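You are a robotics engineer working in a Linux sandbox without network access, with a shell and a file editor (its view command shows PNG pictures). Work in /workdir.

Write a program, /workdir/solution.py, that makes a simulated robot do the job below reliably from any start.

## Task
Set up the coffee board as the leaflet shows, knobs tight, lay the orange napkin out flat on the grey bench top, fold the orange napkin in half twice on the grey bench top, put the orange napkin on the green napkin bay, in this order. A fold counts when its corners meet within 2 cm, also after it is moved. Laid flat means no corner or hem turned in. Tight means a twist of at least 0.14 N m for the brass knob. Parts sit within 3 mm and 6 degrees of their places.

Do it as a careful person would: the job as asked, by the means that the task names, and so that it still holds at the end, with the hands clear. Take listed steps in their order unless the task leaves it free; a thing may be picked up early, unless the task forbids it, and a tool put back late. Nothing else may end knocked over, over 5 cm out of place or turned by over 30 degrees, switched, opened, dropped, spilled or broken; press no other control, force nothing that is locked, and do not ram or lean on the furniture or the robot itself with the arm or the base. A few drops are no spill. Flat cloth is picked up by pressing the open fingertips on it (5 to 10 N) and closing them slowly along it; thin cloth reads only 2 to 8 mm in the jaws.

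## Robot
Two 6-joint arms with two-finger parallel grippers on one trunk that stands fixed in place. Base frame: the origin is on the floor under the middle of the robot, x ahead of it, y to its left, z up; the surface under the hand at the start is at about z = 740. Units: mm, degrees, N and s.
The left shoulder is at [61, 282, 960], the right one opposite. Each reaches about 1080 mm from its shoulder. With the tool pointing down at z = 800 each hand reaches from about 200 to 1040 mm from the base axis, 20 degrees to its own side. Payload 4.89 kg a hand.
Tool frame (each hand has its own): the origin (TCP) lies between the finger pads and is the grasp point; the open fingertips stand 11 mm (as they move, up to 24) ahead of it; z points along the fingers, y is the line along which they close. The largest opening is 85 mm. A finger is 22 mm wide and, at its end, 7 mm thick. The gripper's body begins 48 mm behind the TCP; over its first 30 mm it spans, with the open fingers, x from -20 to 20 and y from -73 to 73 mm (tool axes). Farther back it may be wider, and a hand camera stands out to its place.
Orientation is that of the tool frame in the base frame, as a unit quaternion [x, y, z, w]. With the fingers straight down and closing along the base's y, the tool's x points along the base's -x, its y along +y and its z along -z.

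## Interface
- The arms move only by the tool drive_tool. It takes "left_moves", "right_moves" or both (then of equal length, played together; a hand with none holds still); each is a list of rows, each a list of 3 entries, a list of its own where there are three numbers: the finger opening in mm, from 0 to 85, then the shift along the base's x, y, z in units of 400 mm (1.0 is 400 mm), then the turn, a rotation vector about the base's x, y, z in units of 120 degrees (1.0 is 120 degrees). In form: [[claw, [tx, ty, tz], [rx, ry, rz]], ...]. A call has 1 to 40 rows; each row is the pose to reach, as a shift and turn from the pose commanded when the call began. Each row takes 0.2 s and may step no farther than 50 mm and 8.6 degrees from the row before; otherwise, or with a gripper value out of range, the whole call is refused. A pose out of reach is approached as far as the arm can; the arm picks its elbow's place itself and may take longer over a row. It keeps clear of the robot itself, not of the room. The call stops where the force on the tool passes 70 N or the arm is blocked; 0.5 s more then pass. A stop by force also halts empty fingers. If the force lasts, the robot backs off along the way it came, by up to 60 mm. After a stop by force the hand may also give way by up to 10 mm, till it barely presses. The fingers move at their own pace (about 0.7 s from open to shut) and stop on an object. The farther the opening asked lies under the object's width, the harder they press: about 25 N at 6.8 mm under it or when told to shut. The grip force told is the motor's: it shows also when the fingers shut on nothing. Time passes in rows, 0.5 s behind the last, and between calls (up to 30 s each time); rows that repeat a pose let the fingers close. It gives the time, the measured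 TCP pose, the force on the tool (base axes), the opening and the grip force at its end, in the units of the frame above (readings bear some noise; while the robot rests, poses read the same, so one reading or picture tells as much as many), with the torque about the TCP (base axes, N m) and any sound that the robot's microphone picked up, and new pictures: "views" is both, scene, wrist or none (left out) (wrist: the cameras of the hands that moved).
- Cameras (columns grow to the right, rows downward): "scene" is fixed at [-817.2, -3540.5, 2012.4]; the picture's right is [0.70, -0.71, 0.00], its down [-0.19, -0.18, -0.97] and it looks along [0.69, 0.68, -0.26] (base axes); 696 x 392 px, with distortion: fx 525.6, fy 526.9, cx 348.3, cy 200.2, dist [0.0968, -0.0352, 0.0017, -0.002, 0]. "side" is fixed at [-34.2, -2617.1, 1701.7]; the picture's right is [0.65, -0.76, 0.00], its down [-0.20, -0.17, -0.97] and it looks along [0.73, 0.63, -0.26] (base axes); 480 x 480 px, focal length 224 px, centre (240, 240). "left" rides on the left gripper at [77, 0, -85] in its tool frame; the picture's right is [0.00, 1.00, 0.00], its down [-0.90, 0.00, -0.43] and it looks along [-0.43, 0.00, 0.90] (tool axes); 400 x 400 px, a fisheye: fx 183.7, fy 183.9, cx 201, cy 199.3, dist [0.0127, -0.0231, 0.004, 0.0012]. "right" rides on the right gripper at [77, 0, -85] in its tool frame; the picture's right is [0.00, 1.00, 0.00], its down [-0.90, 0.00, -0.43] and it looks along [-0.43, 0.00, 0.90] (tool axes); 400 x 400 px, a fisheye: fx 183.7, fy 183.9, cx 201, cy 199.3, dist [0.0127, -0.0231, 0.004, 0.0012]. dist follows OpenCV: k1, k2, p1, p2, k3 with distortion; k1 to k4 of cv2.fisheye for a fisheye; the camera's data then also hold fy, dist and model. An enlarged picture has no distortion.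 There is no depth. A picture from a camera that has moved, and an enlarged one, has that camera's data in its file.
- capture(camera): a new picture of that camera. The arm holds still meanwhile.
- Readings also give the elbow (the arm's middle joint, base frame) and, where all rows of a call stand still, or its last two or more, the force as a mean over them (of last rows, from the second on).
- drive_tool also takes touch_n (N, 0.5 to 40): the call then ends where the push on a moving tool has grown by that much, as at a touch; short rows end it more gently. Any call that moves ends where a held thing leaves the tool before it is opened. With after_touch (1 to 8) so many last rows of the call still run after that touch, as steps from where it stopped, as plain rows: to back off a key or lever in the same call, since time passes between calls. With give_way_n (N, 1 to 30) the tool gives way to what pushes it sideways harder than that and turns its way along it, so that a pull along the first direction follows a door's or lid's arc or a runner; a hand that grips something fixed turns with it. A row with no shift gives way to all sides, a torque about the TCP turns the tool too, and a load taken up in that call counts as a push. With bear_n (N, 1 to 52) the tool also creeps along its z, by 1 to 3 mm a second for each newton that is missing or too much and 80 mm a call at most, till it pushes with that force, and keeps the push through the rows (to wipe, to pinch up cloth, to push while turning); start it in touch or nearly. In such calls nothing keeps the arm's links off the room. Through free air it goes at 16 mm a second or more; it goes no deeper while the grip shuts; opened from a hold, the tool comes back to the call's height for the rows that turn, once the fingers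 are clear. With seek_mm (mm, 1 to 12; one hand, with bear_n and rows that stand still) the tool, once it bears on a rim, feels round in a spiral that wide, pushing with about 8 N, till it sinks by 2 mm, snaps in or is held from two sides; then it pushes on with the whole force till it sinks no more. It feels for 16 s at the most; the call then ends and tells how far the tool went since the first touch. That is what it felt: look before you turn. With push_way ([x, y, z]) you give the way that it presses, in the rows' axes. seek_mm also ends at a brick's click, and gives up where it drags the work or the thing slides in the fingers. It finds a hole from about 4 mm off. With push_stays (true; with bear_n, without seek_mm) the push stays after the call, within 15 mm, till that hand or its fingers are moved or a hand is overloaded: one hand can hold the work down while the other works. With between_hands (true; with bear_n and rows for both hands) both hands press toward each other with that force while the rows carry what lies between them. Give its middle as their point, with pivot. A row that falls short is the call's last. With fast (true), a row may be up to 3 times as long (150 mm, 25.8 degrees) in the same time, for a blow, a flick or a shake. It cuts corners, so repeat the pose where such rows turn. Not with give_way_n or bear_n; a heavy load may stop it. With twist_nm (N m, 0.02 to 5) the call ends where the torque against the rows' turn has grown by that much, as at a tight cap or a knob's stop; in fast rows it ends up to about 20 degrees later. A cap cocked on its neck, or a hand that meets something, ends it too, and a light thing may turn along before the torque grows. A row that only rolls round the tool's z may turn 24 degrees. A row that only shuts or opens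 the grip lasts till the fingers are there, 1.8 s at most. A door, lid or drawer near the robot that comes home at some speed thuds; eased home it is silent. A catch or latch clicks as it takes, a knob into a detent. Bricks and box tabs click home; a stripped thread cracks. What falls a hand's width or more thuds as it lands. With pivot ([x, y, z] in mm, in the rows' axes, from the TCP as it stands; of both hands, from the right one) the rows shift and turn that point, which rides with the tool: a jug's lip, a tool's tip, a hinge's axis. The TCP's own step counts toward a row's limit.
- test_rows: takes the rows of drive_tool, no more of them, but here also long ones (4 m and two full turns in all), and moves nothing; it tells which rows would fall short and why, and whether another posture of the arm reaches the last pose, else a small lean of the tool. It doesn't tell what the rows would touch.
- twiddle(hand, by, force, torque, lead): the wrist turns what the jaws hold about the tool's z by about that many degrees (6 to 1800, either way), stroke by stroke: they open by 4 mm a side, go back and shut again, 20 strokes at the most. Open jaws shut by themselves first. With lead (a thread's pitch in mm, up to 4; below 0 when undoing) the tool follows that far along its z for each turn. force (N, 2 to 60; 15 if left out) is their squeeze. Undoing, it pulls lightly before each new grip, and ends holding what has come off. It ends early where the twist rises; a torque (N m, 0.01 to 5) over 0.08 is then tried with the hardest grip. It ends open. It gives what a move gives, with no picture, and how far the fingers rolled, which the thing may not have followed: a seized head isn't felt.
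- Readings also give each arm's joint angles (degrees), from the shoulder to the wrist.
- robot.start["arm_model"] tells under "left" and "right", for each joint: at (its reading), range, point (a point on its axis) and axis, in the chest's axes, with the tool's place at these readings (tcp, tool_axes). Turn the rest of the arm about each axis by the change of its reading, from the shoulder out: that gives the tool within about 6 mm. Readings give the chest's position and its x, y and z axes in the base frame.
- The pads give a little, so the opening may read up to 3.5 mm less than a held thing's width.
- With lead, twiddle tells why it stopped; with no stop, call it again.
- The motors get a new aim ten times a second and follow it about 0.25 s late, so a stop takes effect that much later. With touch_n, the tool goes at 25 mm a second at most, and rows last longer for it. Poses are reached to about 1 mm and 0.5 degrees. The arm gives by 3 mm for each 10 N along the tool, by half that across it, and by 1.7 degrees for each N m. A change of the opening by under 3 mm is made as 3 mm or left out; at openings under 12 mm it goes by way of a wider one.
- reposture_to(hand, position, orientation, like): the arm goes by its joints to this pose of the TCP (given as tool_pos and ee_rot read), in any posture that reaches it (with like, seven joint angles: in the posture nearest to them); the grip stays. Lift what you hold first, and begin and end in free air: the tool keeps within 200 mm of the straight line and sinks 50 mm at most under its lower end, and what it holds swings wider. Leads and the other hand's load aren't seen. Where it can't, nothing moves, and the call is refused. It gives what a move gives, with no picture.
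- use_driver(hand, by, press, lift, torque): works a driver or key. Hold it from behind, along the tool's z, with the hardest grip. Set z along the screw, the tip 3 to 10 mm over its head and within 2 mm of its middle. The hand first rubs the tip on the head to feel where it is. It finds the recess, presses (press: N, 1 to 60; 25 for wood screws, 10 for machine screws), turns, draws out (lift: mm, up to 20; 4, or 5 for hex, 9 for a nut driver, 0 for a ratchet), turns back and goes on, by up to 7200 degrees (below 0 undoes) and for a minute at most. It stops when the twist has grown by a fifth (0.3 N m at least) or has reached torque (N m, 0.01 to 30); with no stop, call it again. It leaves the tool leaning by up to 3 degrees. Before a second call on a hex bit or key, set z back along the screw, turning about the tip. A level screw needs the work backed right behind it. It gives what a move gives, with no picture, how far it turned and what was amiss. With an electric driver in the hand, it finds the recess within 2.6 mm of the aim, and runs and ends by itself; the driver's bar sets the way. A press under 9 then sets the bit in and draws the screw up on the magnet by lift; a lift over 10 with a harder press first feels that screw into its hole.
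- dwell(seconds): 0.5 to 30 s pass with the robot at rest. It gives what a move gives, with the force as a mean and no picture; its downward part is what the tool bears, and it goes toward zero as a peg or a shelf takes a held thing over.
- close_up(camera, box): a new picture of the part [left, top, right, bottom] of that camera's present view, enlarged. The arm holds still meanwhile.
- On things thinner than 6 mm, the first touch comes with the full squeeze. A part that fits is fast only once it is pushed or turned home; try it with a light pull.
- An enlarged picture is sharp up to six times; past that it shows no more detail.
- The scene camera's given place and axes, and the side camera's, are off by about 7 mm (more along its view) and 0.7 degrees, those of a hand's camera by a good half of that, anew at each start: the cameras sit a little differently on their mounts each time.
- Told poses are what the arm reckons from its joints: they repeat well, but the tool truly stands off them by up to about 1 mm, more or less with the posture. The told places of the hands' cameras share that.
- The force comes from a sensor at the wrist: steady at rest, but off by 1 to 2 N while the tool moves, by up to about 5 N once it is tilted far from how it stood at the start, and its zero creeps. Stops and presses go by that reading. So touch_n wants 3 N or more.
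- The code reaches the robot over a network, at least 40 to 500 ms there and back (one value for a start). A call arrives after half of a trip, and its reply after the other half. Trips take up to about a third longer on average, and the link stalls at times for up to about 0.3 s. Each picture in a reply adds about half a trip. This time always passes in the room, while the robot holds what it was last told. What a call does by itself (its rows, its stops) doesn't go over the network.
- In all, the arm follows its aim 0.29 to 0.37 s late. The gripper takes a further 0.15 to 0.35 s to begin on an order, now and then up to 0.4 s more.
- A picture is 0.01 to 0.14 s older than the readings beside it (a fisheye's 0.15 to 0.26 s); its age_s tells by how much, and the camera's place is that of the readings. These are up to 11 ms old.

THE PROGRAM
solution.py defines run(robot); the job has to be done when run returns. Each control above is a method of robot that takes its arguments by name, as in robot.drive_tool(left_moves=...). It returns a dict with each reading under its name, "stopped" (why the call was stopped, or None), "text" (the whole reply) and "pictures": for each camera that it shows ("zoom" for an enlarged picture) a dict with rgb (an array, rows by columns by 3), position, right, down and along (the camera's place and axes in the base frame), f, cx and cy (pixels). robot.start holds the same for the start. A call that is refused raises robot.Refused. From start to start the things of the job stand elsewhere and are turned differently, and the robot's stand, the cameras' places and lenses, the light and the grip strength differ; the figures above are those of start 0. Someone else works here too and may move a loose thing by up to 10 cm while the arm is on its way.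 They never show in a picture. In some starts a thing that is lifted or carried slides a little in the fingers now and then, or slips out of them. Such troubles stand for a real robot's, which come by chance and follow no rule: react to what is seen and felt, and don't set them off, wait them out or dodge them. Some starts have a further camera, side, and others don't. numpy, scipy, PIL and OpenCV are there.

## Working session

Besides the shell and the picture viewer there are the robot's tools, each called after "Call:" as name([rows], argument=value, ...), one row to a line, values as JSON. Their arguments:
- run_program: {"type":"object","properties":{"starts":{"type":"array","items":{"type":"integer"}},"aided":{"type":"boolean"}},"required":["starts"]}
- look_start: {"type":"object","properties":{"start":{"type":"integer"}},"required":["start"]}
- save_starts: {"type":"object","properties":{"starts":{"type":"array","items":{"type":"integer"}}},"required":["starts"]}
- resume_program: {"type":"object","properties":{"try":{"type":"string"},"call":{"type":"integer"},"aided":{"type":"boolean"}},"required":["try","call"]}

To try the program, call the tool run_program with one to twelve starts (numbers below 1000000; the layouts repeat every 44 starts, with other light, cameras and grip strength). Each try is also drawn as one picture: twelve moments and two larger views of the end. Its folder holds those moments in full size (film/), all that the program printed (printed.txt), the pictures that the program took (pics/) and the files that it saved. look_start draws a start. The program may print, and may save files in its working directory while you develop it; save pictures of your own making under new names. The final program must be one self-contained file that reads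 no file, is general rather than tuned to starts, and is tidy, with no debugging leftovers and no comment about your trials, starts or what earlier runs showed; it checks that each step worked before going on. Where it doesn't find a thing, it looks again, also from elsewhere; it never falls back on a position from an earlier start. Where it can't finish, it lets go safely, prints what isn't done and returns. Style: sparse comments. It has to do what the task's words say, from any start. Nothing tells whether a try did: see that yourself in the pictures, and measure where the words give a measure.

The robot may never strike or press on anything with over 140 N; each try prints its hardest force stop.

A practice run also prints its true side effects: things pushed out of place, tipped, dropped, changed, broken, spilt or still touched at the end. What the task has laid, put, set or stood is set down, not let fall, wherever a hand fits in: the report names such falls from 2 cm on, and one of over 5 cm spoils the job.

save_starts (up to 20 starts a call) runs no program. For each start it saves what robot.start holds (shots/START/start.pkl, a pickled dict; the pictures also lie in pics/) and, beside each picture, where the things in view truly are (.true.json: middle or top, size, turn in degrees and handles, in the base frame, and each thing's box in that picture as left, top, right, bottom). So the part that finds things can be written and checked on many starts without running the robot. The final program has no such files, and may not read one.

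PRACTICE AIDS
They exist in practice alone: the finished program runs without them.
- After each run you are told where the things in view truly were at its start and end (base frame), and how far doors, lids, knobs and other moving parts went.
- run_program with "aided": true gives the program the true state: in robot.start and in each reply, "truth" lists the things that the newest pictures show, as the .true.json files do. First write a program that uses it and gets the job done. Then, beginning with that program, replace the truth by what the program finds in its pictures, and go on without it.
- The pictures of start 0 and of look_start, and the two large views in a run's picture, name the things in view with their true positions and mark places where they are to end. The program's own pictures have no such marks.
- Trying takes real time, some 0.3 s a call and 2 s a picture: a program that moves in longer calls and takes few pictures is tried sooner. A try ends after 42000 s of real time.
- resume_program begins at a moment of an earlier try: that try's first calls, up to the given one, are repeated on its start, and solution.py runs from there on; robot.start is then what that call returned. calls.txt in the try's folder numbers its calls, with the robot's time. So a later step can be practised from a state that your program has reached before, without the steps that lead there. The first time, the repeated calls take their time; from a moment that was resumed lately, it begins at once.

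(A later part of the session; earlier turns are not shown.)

View /workdir/dev/m.png

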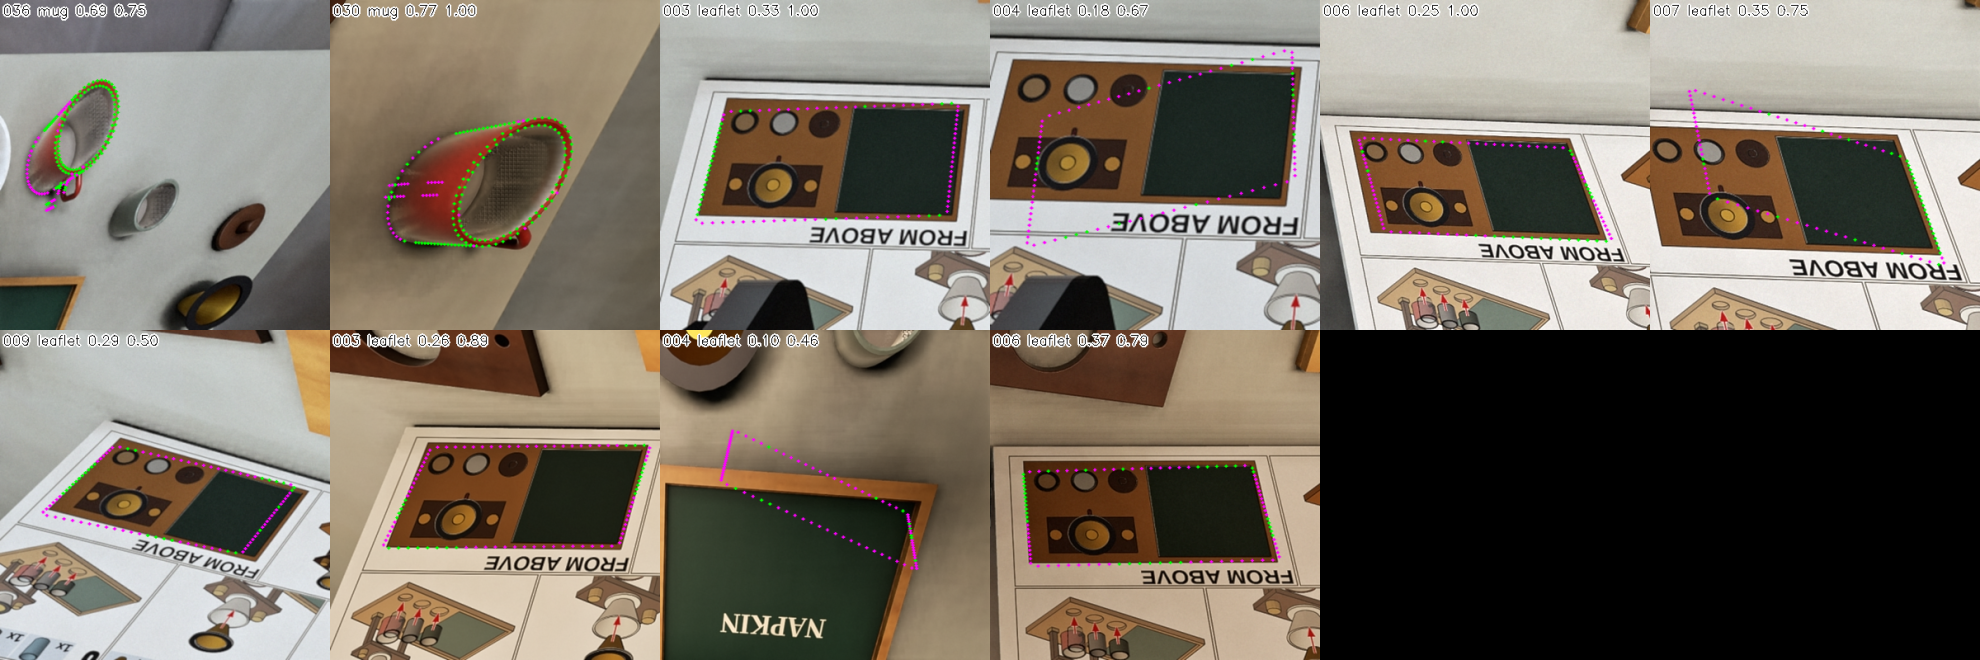

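View /workdir/dev/m2.png

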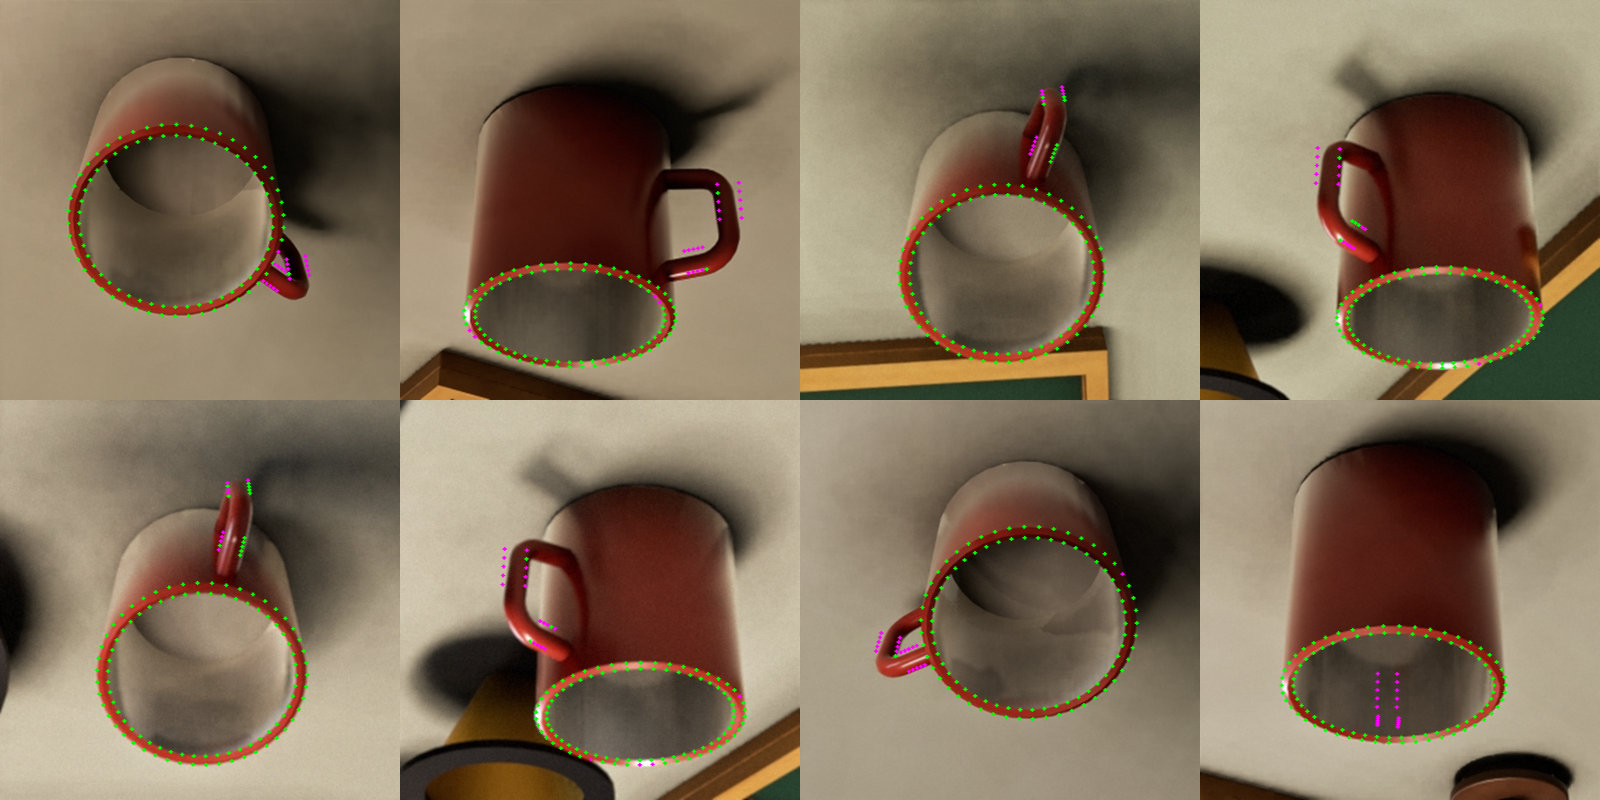

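```bash
cd /workdir; wc -l src/* dev/*.py; cat src/a_core.py
```

```text
  220 src/a_core.py
  152 src/b_view.py
  157 src/c_fit.py
  143 src/d_things.py
  124 src/e_scene.py
   94 src/f_moves.py
  217 src/g_board.py
   22 dev/c1.py
   61 dev/c2.py
   17 dev/c3.py
   25 dev/c4.py
   24 dev/cam.py
   55 dev/cl.py
   39 dev/col.py
   36 dev/devhead.py
   47 dev/g1.py
   14 dev/g2.py
   28 dev/lay.py
   15 dev/leaf.py
   85 dev/lib.py
   19 dev/mb.py
   14 dev/mg.py
    6 dev/mont.py
   31 dev/mp.py
   20 dev/naps.py
   17 dev/ov.py
   10 dev/s1.py
   31 dev/td.py
   14 dev/tl.py
   20 dev/x0.py
    1 dev/x1.py
   22 dev/xb.py
 1780 total
"""Sets up the coffee board, then flattens, folds and stows the napkin, by wrist cameras and touch."""
import itertools

import cv2
import numpy as np
from scipy import ndimage, optimize
from scipy.spatial.transform import Rotation as Rot

UP = np.array([0.0, 0.0, 1.0])
DOWN = Rot.from_quat([0, 1, 0, 0])
LENS = np.array([77.0, 0.0, -85.0])
BENCH = 740.0


class Trouble(Exception):
    """A step did not work."""


# ---------------------------------------------------------------- geometry

def norm(v):
    return np.linalg.norm(v, axis=-1)


def unit(v):
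    v = np.asarray(v, float)
    return v / (norm(v)[..., None] + 1e-12)


def wrap(angle, period=360.0):
    return (angle + period / 2) % period - period / 2


def heading(v):
    return np.degrees(np.arctan2(v[1], v[0]))


def way(angle):
    a = np.radians(angle)
    return np.stack([np.cos(a), np.sin(a), np.zeros_like(a)], -1)


def at(p, z):
    return np.array([p[0], p[1], z], float)


def spin(angle):
    return Rot.from_euler("z", angle, degrees=True)


def frame(yaw, tilt=0.0, roll=0.0):
    """Tool orientation: the camera faces yaw, and the fingers lean that way by tilt."""
    return spin(yaw) * Rot.from_euler("y", -tilt, degrees=True) * DOWN * spin(roll)


# ---------------------------------------------------------------- arms

def tip(opening):
    """How far the fingertips stand ahead of the TCP."""
    return np.sqrt(57.15 ** 2 - (opening / 2 - 5) ** 2) - 32.2


class Hand:
    def __init__(self, bot, name):
        self.bot, self.name = bot, name
        self.side = 1 if name == "left" else -1
        model = bot.now["arm_model"][name]
        point, axis = np.array(model["point"]), np.array(model["axis"])
        self.base = point[0] + np.array(bot.now["chest position"])
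        flat = point - np.outer(point @ axis[1], axis[1])
        self.span = norm(flat[3] - flat[1]) + norm(flat[4] - flat[3])
        self.offset = abs((point[6] - point[0]) @ axis[1])
        self.link = abs((point[6] - point[5]) @ axis[5])
        self.length = abs((np.array(model["tcp"]) - point[5]) @ axis[6])
        self.turn = np.array([heading(self.rot.apply([-1, 0, 0])), 0.0, 0.0])
        self.claw = 85.0
        self.mount, self.white = np.zeros(6), None

    @property
    def pos(self):
        return np.array(self.bot.now[self.name + "_tool_pos"], float)

    @property
    def rot(self):
        return Rot.from_quat(self.bot.now[self.name + "_ee_rot"])

    @property
    def width(self):
        return self.bot.now[self.name + "_gripper_width"]

    @property
    def force(self):
        return np.array(self.bot.now[self.name + "_contact_force"], float)

    @property
    def other(self):
        return self.bot.right if self.side > 0 else self.bot.left

    def posture(self, pos, rot):
        """Reach to spare (mm), last joint's angle, wrist's side bend and the first wrist joint's place."""
        x, _, z = rot.as_matrix().T
        wrist = pos - self.length * z - self.base
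        swing = heading(wrist) + self.side * np.degrees(np.arcsin(min(1.0, self.offset / norm(wrist[:2]))))
        ahead, across = way(swing), way(swing + 90)
        link = unit(np.cross(z, across))
        joint = wrist - self.link * link
        stretch = np.hypot(joint @ ahead, joint[2])
        roll = np.degrees(np.arctan2(np.cross(-link, x) @ z, -link @ x))
        bend = np.degrees(np.arcsin(z @ across))
        return min(self.span - stretch, stretch - 230), roll, bend, self.base + joint - (joint @ across) * across

    def reaches(self, pos, turn, spare=6.0):
        slack, roll, bend, _ = self.posture(np.asarray(pos, float), frame(*turn))
        return slack > spare and abs(roll) < 170 and abs(bend) < 62

    def unwound(self, start, turn0, pos, turn):
        """The yaw to turn to, counted the way round that the last joint allows."""
        best = None
        for extra in (0, 360, -360):
            goal = np.array([turn0[0] + wrap(turn[0] - turn0[0]) + extra, turn[1], turn[2]])
            rolls = [self.posture(start + (pos - start) * s, frame(*(turn0 + (goal - turn0) * s)))[1]
                     for s in np.linspace(0, 1, 9)]
            worst = np.abs(np.degrees(np.unwrap(np.radians(rolls)))).max()
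            if best is None or worst < best[0] - 1:
                best = (worst, goal)
        return best[1]

    def plan(self, stops, step=48.0, rows=None):
        """Rows through the stops; a stop is (position, turn or None, opening or None)."""
        pos, turn, out = self.pos, self.turn.copy(), []
        lag = (self.rot * frame(*turn).inv()).as_rotvec()
        for k, stop in enumerate(stops):
            goal, aim, claw = (list(stop) + [None, None])[:3]
            goal = pos if goal is None else np.asarray(goal, float)
            aim = turn if aim is None else self.unwound(pos, turn, goal, (list(aim) + [0.0, 0.0])[:3])
            self.claw = self.claw if claw is None else float(np.clip(claw, 0, 85))
            change = np.abs(aim - turn)
            upright = max(abs(aim[1]), abs(turn[1])) < 1e-6 and norm(goal - pos) < 1e-6 and not lag.any()
            angle = np.hypot(change[0] + change[2], change[1]) + np.degrees(norm(lag))
            n = int(max(1, np.ceil(norm(goal - pos) / step), np.ceil(angle / (22 if upright else 8.3))))
            n = rows[k] if rows else n
            for s in np.arange(1, n + 1) / n:
                out.append((self.claw, pos + (goal - pos) * s,
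                            Rot.from_rotvec(lag * (1 - s)) * frame(*(turn + (aim - turn) * s))))
            pos, turn, lag = goal, aim, np.zeros(3)
        self.turn = turn
        return out

    def go(self, *stops, step=48.0, **options):
        return self.bot.drive({self: self.plan(stops, step)}, **options)

    def shift(self, by, rows=1, claw=None, **options):
        """A straight move counted from the commanded pose, for use in contact."""
        self.claw = self.claw if claw is None else float(np.clip(claw, 0, 85))
        moves = [[self.claw, list(np.asarray(by, float) * k / rows / 400), [0, 0, 0]] for k in range(1, rows + 1)]
        return self.bot.call("drive_tool", **{self.name + "_moves": moves}, **options)

    def settle(self, pos, turn=None, within=0.3):
        self.go((pos, turn))
        for _ in range(3):
            if norm(self.pos - pos) < within:
                break
            self.go((pos, turn))

    def grip(self, claw):
        self.shift([0, 0, 0], 2, claw)
        return self.width


class Bot:
    def __init__(self, robot):
        self.robot, self.now = robot, dict(robot.start)
        self.left, self.right = Hand(self, "left"), Hand(self, "right")
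        self.hands = (self.left, self.right)

    def call(self, name, **arguments):
        try:
            reply = getattr(self.robot, name)(**arguments)
        except self.robot.Refused as refusal:
            raise Trouble(f"the robot refused {name}: {refusal}") from refusal
        self.now.update(reply)
        trace(self, name, arguments, reply)  #dev
        return reply

    def drive(self, plans, **options):
        """Plays planned rows of one or both hands, in as few calls as the limits allow."""
        base = {hand: (hand.pos, hand.rot) for hand in plans}
        total, first = max(len(rows) for rows in plans.values()), 0
        while True:
            moves, last = {hand: [] for hand in plans}, first
            while last < total and last - first < 40:
                rows = {hand: rows[min(last, len(rows) - 1)] for hand, rows in plans.items()}
                turns = {hand: (row[2] * base[hand][1].inv()).as_rotvec(degrees=True) for hand, row in rows.items()}
                if max(norm(t) for t in turns.values()) > 168:
                    break
                for hand, row in rows.items():
                    moves[hand].append([row[0], list((row[1] - base[hand][0]) / 400), list(turns[hand] / 120)])
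                last += 1
            reply = self.call("drive_tool", **{hand.name + "_moves": rows for hand, rows in moves.items()}, **options)
            if last >= total or reply["stopped"]:
                return reply
            base = {hand: rows[min(last, len(rows)) - 1][1:] for hand, rows in plans.items()}
            first = last

    def together(self, left, right, step=48.0, **options):
        """Both hands pass their stops at the same moments."""
        counts = []
        for k in range(1, len(left) + 1):
            lengths = []
            for hand, stops in zip(self.hands, (left, right)):
                kept = hand.turn, hand.claw
                before = len(hand.plan(stops[:k - 1], step))
                hand.turn, hand.claw = kept
                lengths.append(len(hand.plan(stops[:k], step)) - before)
                hand.turn, hand.claw = kept
            counts.append(max(lengths))
        return self.drive({self.left: self.left.plan(left, rows=counts),
                           self.right: self.right.plan(right, rows=counts)}, **options)
```

```bash
cd /workdir; cat src/b_view.py src/c_fit.py
```

```text
# ---------------------------------------------------------------- pictures

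class View:
    """A hand camera's picture, with the camera's place corrected by the measured mount error."""

    def __init__(self, picture, hand):
        self.data, self.hand = picture, hand
        self.rgb = np.asarray(picture["rgb"], np.float32)
        self.told = np.column_stack([picture[k] for k in ("right", "down", "along")])
        self.focal = np.array([picture["f"], picture.get("fy", picture["f"])])
        self.middle = np.array([picture["cx"], picture["cy"]]) - 0.5
        self.lens = picture["dist"] if picture.get("model") == "fisheye" else None
        self.tool = (hand.pos, hand.rot, hand.width)
        self.mounted(hand.mount)

    def mounted(self, mount):
        self.eye = np.asarray(self.data["position"], float) + self.told @ mount[:3]
        self.axes = self.told @ Rot.from_rotvec(mount[3:], degrees=True).as_matrix()

    def bulge(self, angle):
        return 1 + sum(k * angle ** (2 * i + 2) for i, k in enumerate(self.lens))

    def project(self, points):
        local = (np.asarray(points, float) - self.eye) @ self.axes
        if self.lens is None:
            flat = local[..., :2] / np.maximum(local[..., 2:], 1e-3)
        else:
            radius = norm(local[..., :2]) + 1e-9
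            angle = np.minimum(np.arctan2(radius, local[..., 2]), 1.5)
            flat = local[..., :2] * (angle * self.bulge(angle) / radius)[..., None]
        return flat * self.focal + self.middle

    def rays(self, pixels):
        flat = (np.asarray(pixels, float) - self.middle) / self.focal
        depth = np.ones(flat.shape[:-1])
        if self.lens is not None:
            radius = angle = norm(flat) + 1e-9
            for _ in range(6):
                angle = radius / self.bulge(angle)
            flat, depth = flat * (np.sin(angle) / radius)[..., None], np.cos(angle)
        return unit(np.concatenate([flat, depth[..., None]], -1) @ self.axes.T)

    def lift(self, pixels, z):
        rays = self.rays(pixels)
        return self.eye + rays * ((z - self.eye[2]) / np.minimum(rays[..., 2], -1e-3))[..., None]

    def sample(self, pixels, image=None):
        grid = np.asarray(pixels, np.float32)
        flat = grid.reshape(grid.shape[0], -1, 2)
        image = self.rgb if image is None else image
        out = cv2.remap(image, flat[..., 0], flat[..., 1], cv2.INTER_LINEAR, borderMode=cv2.BORDER_REPLICATE)
        return out.reshape(grid.shape[:-1] + image.shape[2:])

    def inside(self, pixels, margin=2):
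        size = np.array(self.rgb.shape[1::-1])
        ok = ((pixels >= margin) & (pixels <= size - 1 - margin)).all(-1)
        return ok if self.lens is None else ok & (norm(pixels - self.middle) < 0.48 * size[0])

    def shows(self, points):
        """Whether points are in the picture and not behind the hand's own fingers."""
        pos, rot, opening = self.tool
        eye, local = (self.eye - pos) @ rot.as_matrix(), (points - pos) @ rot.as_matrix()
        seen = self.inside(self.project(points), 4)
        for x in (12, 0, -12):
            cut = eye + (local - eye) * ((eye[0] - x) / np.maximum(eye[0] - local[..., 0], 1e-3))[..., None]
            out, back = np.abs(cut[..., 1]) - opening / 2, tip(opening) - cut[..., 2]
            finger = (back > -2) & (out > -1.5 - np.maximum(back - 38, 0)) & (out < np.clip(back, 15, 36))
            seen &= (local[..., 0] > x) | ~(finger | (cut[..., 2] < -40))
        return seen

    def tones(self, points):
        """Lightness, redness and blueness as logarithms, against the bench's own colour."""
        colour = np.log((self.sample(self.project(points)) / self.hand.white + 0.04) / 1.04)
        return np.stack([colour.mean(-1), colour[..., 0] - colour[..., 1], colour[..., 2] - colour[..., 1]], -1)


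class Grid:
    """A level raster over the bench: rows run along x, columns along y."""

    def __init__(self, low, high, pitch):
        self.low, self.pitch = np.array(low[:2], float), pitch
        self.shape = tuple(np.ceil((np.array(high[:2]) - self.low) / pitch).astype(int) + 1)

    @classmethod
    def around(cls, centre, reach, pitch):
        return cls(np.array(centre[:2]) - reach, np.array(centre[:2]) + reach, pitch)

    def points(self, z):
        cells = np.stack(np.meshgrid(*map(np.arange, self.shape), indexing="ij"), -1)
        return self.place(cells, z)

    def place(self, cells, z):
        xy = self.low + np.asarray(cells, float) * self.pitch
        return np.concatenate([xy, np.full(xy.shape[:-1] + (1,), z)], -1)

    def cells(self, points):
        return (np.asarray(points, float)[..., :2] - self.low) / self.pitch

    def read(self, image, points, order=1):
        return ndimage.map_coordinates(image, np.moveaxis(self.cells(points), -1, 0), order=order, mode="nearest")


TONES = {
    "wood": ((-1.3, 0.2), (0.05, 0.42), (-0.95, -0.28)),
    "green": ((-3.0, -0.7), (-0.9, -0.18), (-0.5, 0.0)),
    "brown": ((-3.0, -0.8), (0.28, 0.7), (-0.62, -0.15)),
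    "brass": ((-2.6, 0.2), (0.0, 0.85), (-2.2, -0.66)),
    "red": ((-2.2, -0.2), (0.55, 1.8), (-0.42, 0.15)),
    "blue": ((-1.3, 0.0), (-0.7, -0.13), (0.04, 0.4)),
    "black": ((-3.3, -0.8), (-0.1, 0.22), (-0.2, 0.12)),
    "dim": ((-1.4, -0.35), (-0.1, 0.15), (-0.17, 0.08)),
    "pale": ((-0.5, 0.4), (-0.08, 0.1), (-0.1, 0.12)),
    "plain": ((-1.3, 0.4), (-0.1, 0.13), (-0.2, 0.12)),
}


def likeness(tones, name):
    low, high = np.array(TONES[name]).T
    return np.clip(1 - (np.maximum(low - tones, tones - high) / [0.3, 0.07, 0.07]).max(-1), 0, 1)


def balance(view):
    """Takes the bench's colour from a wide picture."""
    points = Grid((520, -300), (950, 700), 6).points(BENCH)
    colours = view.sample(view.project(points))[view.shows(points)]
    view.hand.white = np.median(colours[colours.min(1) >= np.percentile(colours.min(1), 45)], 0)


def picture(hand):
    return View(hand.bot.call("capture", camera=hand.name)["pictures"][hand.name], hand)


def close_up(hand, points):
    """An enlarged picture that takes in the given points."""
    start = hand.bot.robot.start
    first = start["pictures"][hand.name]
    carry = hand.rot * Rot.from_quat(start[hand.name + "_ee_rot"]).inv()
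    data = dict(first, position=hand.pos + carry.apply(first["position"] - np.array(start[hand.name + "_tool_pos"])),
                **{k: carry.apply(first[k]) for k in ("right", "down", "along")})
    wide = View(data, hand)
    pixels = wide.project(np.reshape(points, (-1, 3)))
    centre, half = (pixels.min(0) + pixels.max(0)) / 2, max(np.ptp(pixels, axis=0).max() / 2 + 2, 16)
    box = np.clip(np.r_[centre - half, centre + half], 0, wide.rgb.shape[0]).round().astype(int)
    if min(box[2:] - box[:2]) < 12:
        raise Trouble("the place to look at is out of the camera's view")
    return View(hand.bot.call("close_up", camera=hand.name, box=box.tolist())["pictures"]["zoom"], hand)


def ring(centre, radius, count=12):
    return np.asarray(centre, float) + radius * way(np.arange(count) * 360.0 / count)


# ---------------------------------------------------------------- edge models

class Place:
    """Where a thing stands: the middle of its underside, and its orientation."""

    def __init__(self, pos, rot=0.0):
        self.pos, self.rot = np.array(pos, float), rot if isinstance(rot, Rot) else spin(rot)

    @property
    def yaw(self):
        return heading(self.rot.apply([1, 0, 0]))

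    @property
    def lean(self):
        return np.degrees(np.arccos(np.clip(self.rot.apply(UP)[2], -1, 1)))

    def world(self, points):
        return np.asarray(points, float) @ self.rot.as_matrix().T + self.pos

    def local(self, points):
        return (np.asarray(points, float) - self.pos) @ self.rot.as_matrix()

    def __mul__(self, inner):
        return Place(self.world(inner.pos), self.rot * inner.rot)

    def inverse(self):
        return Place(self.local(np.zeros(3)), self.rot.inv())


def faced(points, along, *faces):
    """Edge points with their direction, seen wherever one of the adjoining faces is."""
    pairs = np.stack([points, points + 0.5 * unit(along)], 1)
    return lambda eye: pairs[np.any([(unit(eye - points) * face).sum(-1) > 0.08 for face in faces], 0)]


def rim(radius, z, centre=(0, 0), wall=0):
    """A level circle; with wall, only where the outer (1) or inner (-1) wall above it shows."""
    angles = np.linspace(0, 360, int(np.clip(2.2 * radius, 12, 48)), endpoint=False)
    return faced(at(centre, z) + radius * way(angles), way(angles + 90), wall * way(angles) if wall else UP)


def bar(a, b, *faces):
    a, b = np.array(a, float), np.array(b, float)
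    count = int(np.clip(norm(b - a) / 3, 5, 24))
    return faced(a + np.outer((np.arange(count) + 0.7) / (count + 0.4), b - a), b - a, *(faces or [UP]))


def oblong(half, z, centre=(0, 0), foot=None):
    """A level rectangle; with foot, also the block's edges down to that height."""
    corners = [at(np.multiply(half, signs) + centre, z) for signs in ((1, -1), (1, 1), (-1, 1), (-1, -1))]
    edges = []
    for k, corner in enumerate(corners):
        after = corners[(k + 1) % 4]
        edges.append(bar(corner, after))
        if foot is not None:
            edges.append(bar(corner, at(corner, foot), way(90 * k), way(90 * k - 90)))
        if foot == 0:
            edges.append(bar(at(corner, 0), at(after, 0), way(90 * k)))
    return edges


def flank(r0, z0, r1, z1):
    """The two outlines of a cone or cylinder."""
    def seen(eye):
        cosine = (r0 + (r1 - r0) / (z1 - z0) * (eye[2] - z0)) / norm(eye[:2])
        if abs(cosine) > 0.9:
            return np.zeros((0, 2, 3))
        sides = [way(heading(eye) + sign * np.degrees(np.arccos(cosine))) for sign in (1, -1)]
        return np.concatenate([bar(r0 * s + z0 * UP, r1 * s + z1 * UP, unit(eye))(eye) for s in sides])
    return seen


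def tube(a, b, radius):
    def seen(eye):
        side = radius * unit(np.cross(np.subtract(b, a), eye - a))
        return np.concatenate([bar(a + s, b + s, unit(eye - a))(eye) for s in (side, -side)])
    return seen


def outline(model, place, view):
    eye = place.local(view.eye)
    return np.concatenate([edge(eye) for edge in model])


def edge_profiles(view, pairs, reach):
    """Edge strength across each projected model edge, from reach (mm) before it to reach after it."""
    pixels = view.project(pairs)
    along = unit(pixels[:, 1] - pixels[:, 0])
    across, pixels = along[:, ::-1] * [1, -1], pixels[:, 0]
    scale = view.focal[0] / np.median(norm(pairs[:, 0] - view.eye))
    half = int(np.ceil(max(reach * scale, 1.5))) + 4
    steps = np.arange(-half, half + 1.0)
    line = pixels[:, None] + steps[:, None] * across[:, None]
    colours = np.mean([view.sample(line + k * along[:, None]) for k in (-2, -1, 0, 1, 2)], 0)
    slope = norm(ndimage.gaussian_filter1d(colours, 1.0, axis=1, order=1))
    strength = slope / (norm(colours).mean(1, keepdims=True) + 60)
    return pixels, across, steps[3:-3], strength[:, 3:-3], scale


def match(view, pairs, reach):
    """For each model edge point the picture's nearest strong edge, and a weight."""
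    pixels, across, steps, strength, scale = edge_profiles(view, pairs, reach)
    before, here, after = strength[:, :-2], strength[:, 1:-1], strength[:, 2:]
    merit = np.sqrt(here) * (here >= before) * (here > after) * np.exp(-0.8 * (steps[1:-1] / steps[-1]) ** 2)
    pick = np.arange(len(pairs)), merit.argmax(1)
    offset = steps[1:-1][pick[1]] + ((after - before) / np.maximum(2 * (2 * here - before - after), 1e-9))[pick]
    weight = np.clip(here[pick] / 0.02 - 0.3, 0, 1) * (merit[pick] > 0) * view.shows(pairs[:, 0])
    offset = np.where(weight > 0, offset, 0)
    return pixels + offset[:, None] * across, across, weight, np.abs(offset) < max(1.0, 0.4 * scale)


def support(model, place, view):
    """The share of the model's edges that the picture bears out."""
    pairs = place.world(outline(model, place, view))
    _, _, weight, near = match(view, pairs, 0.6)
    seen = view.shows(pairs[:, 0])
    return float((weight * near).sum() / max(seen.sum(), 0.5 * len(seen)))


def fit(model, place, views, slack, reaches=(3, 1.5, 0.8, 0.5), axes=None, mount=False):
    """Pulls the model onto the edges in the views; slack is the doubt in x, y, z and the turns about them."""
    axes = axes or Place(place.pos)
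    hand = views[0].hand
    slack = np.r_[slack, [3, 3, 3, 0.5, 0.5, 0.5] if mount else np.zeros(6)]
    free, change = np.flatnonzero(slack), np.zeros(12)

    def moved(change):
        for view in views if mount else ():
            view.mounted(change[6:])
        return axes * Place(change[:3], Rot.from_rotvec(change[3:6], degrees=True)) * axes.inverse() * place

    def misses(change):
        trial = moved(change)
        return np.concatenate([((view.project(trial.world(pairs[:, 0])) - found[0]) * found[1]).sum(1)
                               for view, pairs, found in zip(views, edges, matches)])

    change[6:] = hand.mount
    for reach in reaches:
        trial = moved(change)
        edges = [outline(model, trial, view) for view in views]
        matches = [match(view, trial.world(pairs), reach) for view, pairs in zip(views, edges)]
        sure = np.concatenate([found[2] for found in matches])
        width = np.concatenate([np.full(len(pairs), max(0.5, 0.3 * reach * view.focal[0] / norm(trial.pos - view.eye)))
                                for view, pairs in zip(views, edges)])
        start = misses(change)
        slopes = np.column_stack([(misses(change + 0.01 * np.eye(12)[k]) - start) / 0.01 for k in free])
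        step = np.zeros(len(free))
        for _ in range(6):
            weight = sure / (1 + ((start + slopes @ step) / width) ** 2) / (4 * width ** 2)
            step = -np.linalg.solve(slopes.T @ (slopes * weight[:, None]) + np.diag(slack[free] ** -2.0),
                                    slopes.T @ (weight * start) + change[free] / slack[free] ** 2)
        change[free] += step
    if mount:
        hand.mount = change[6:]
    return moved(change)
```

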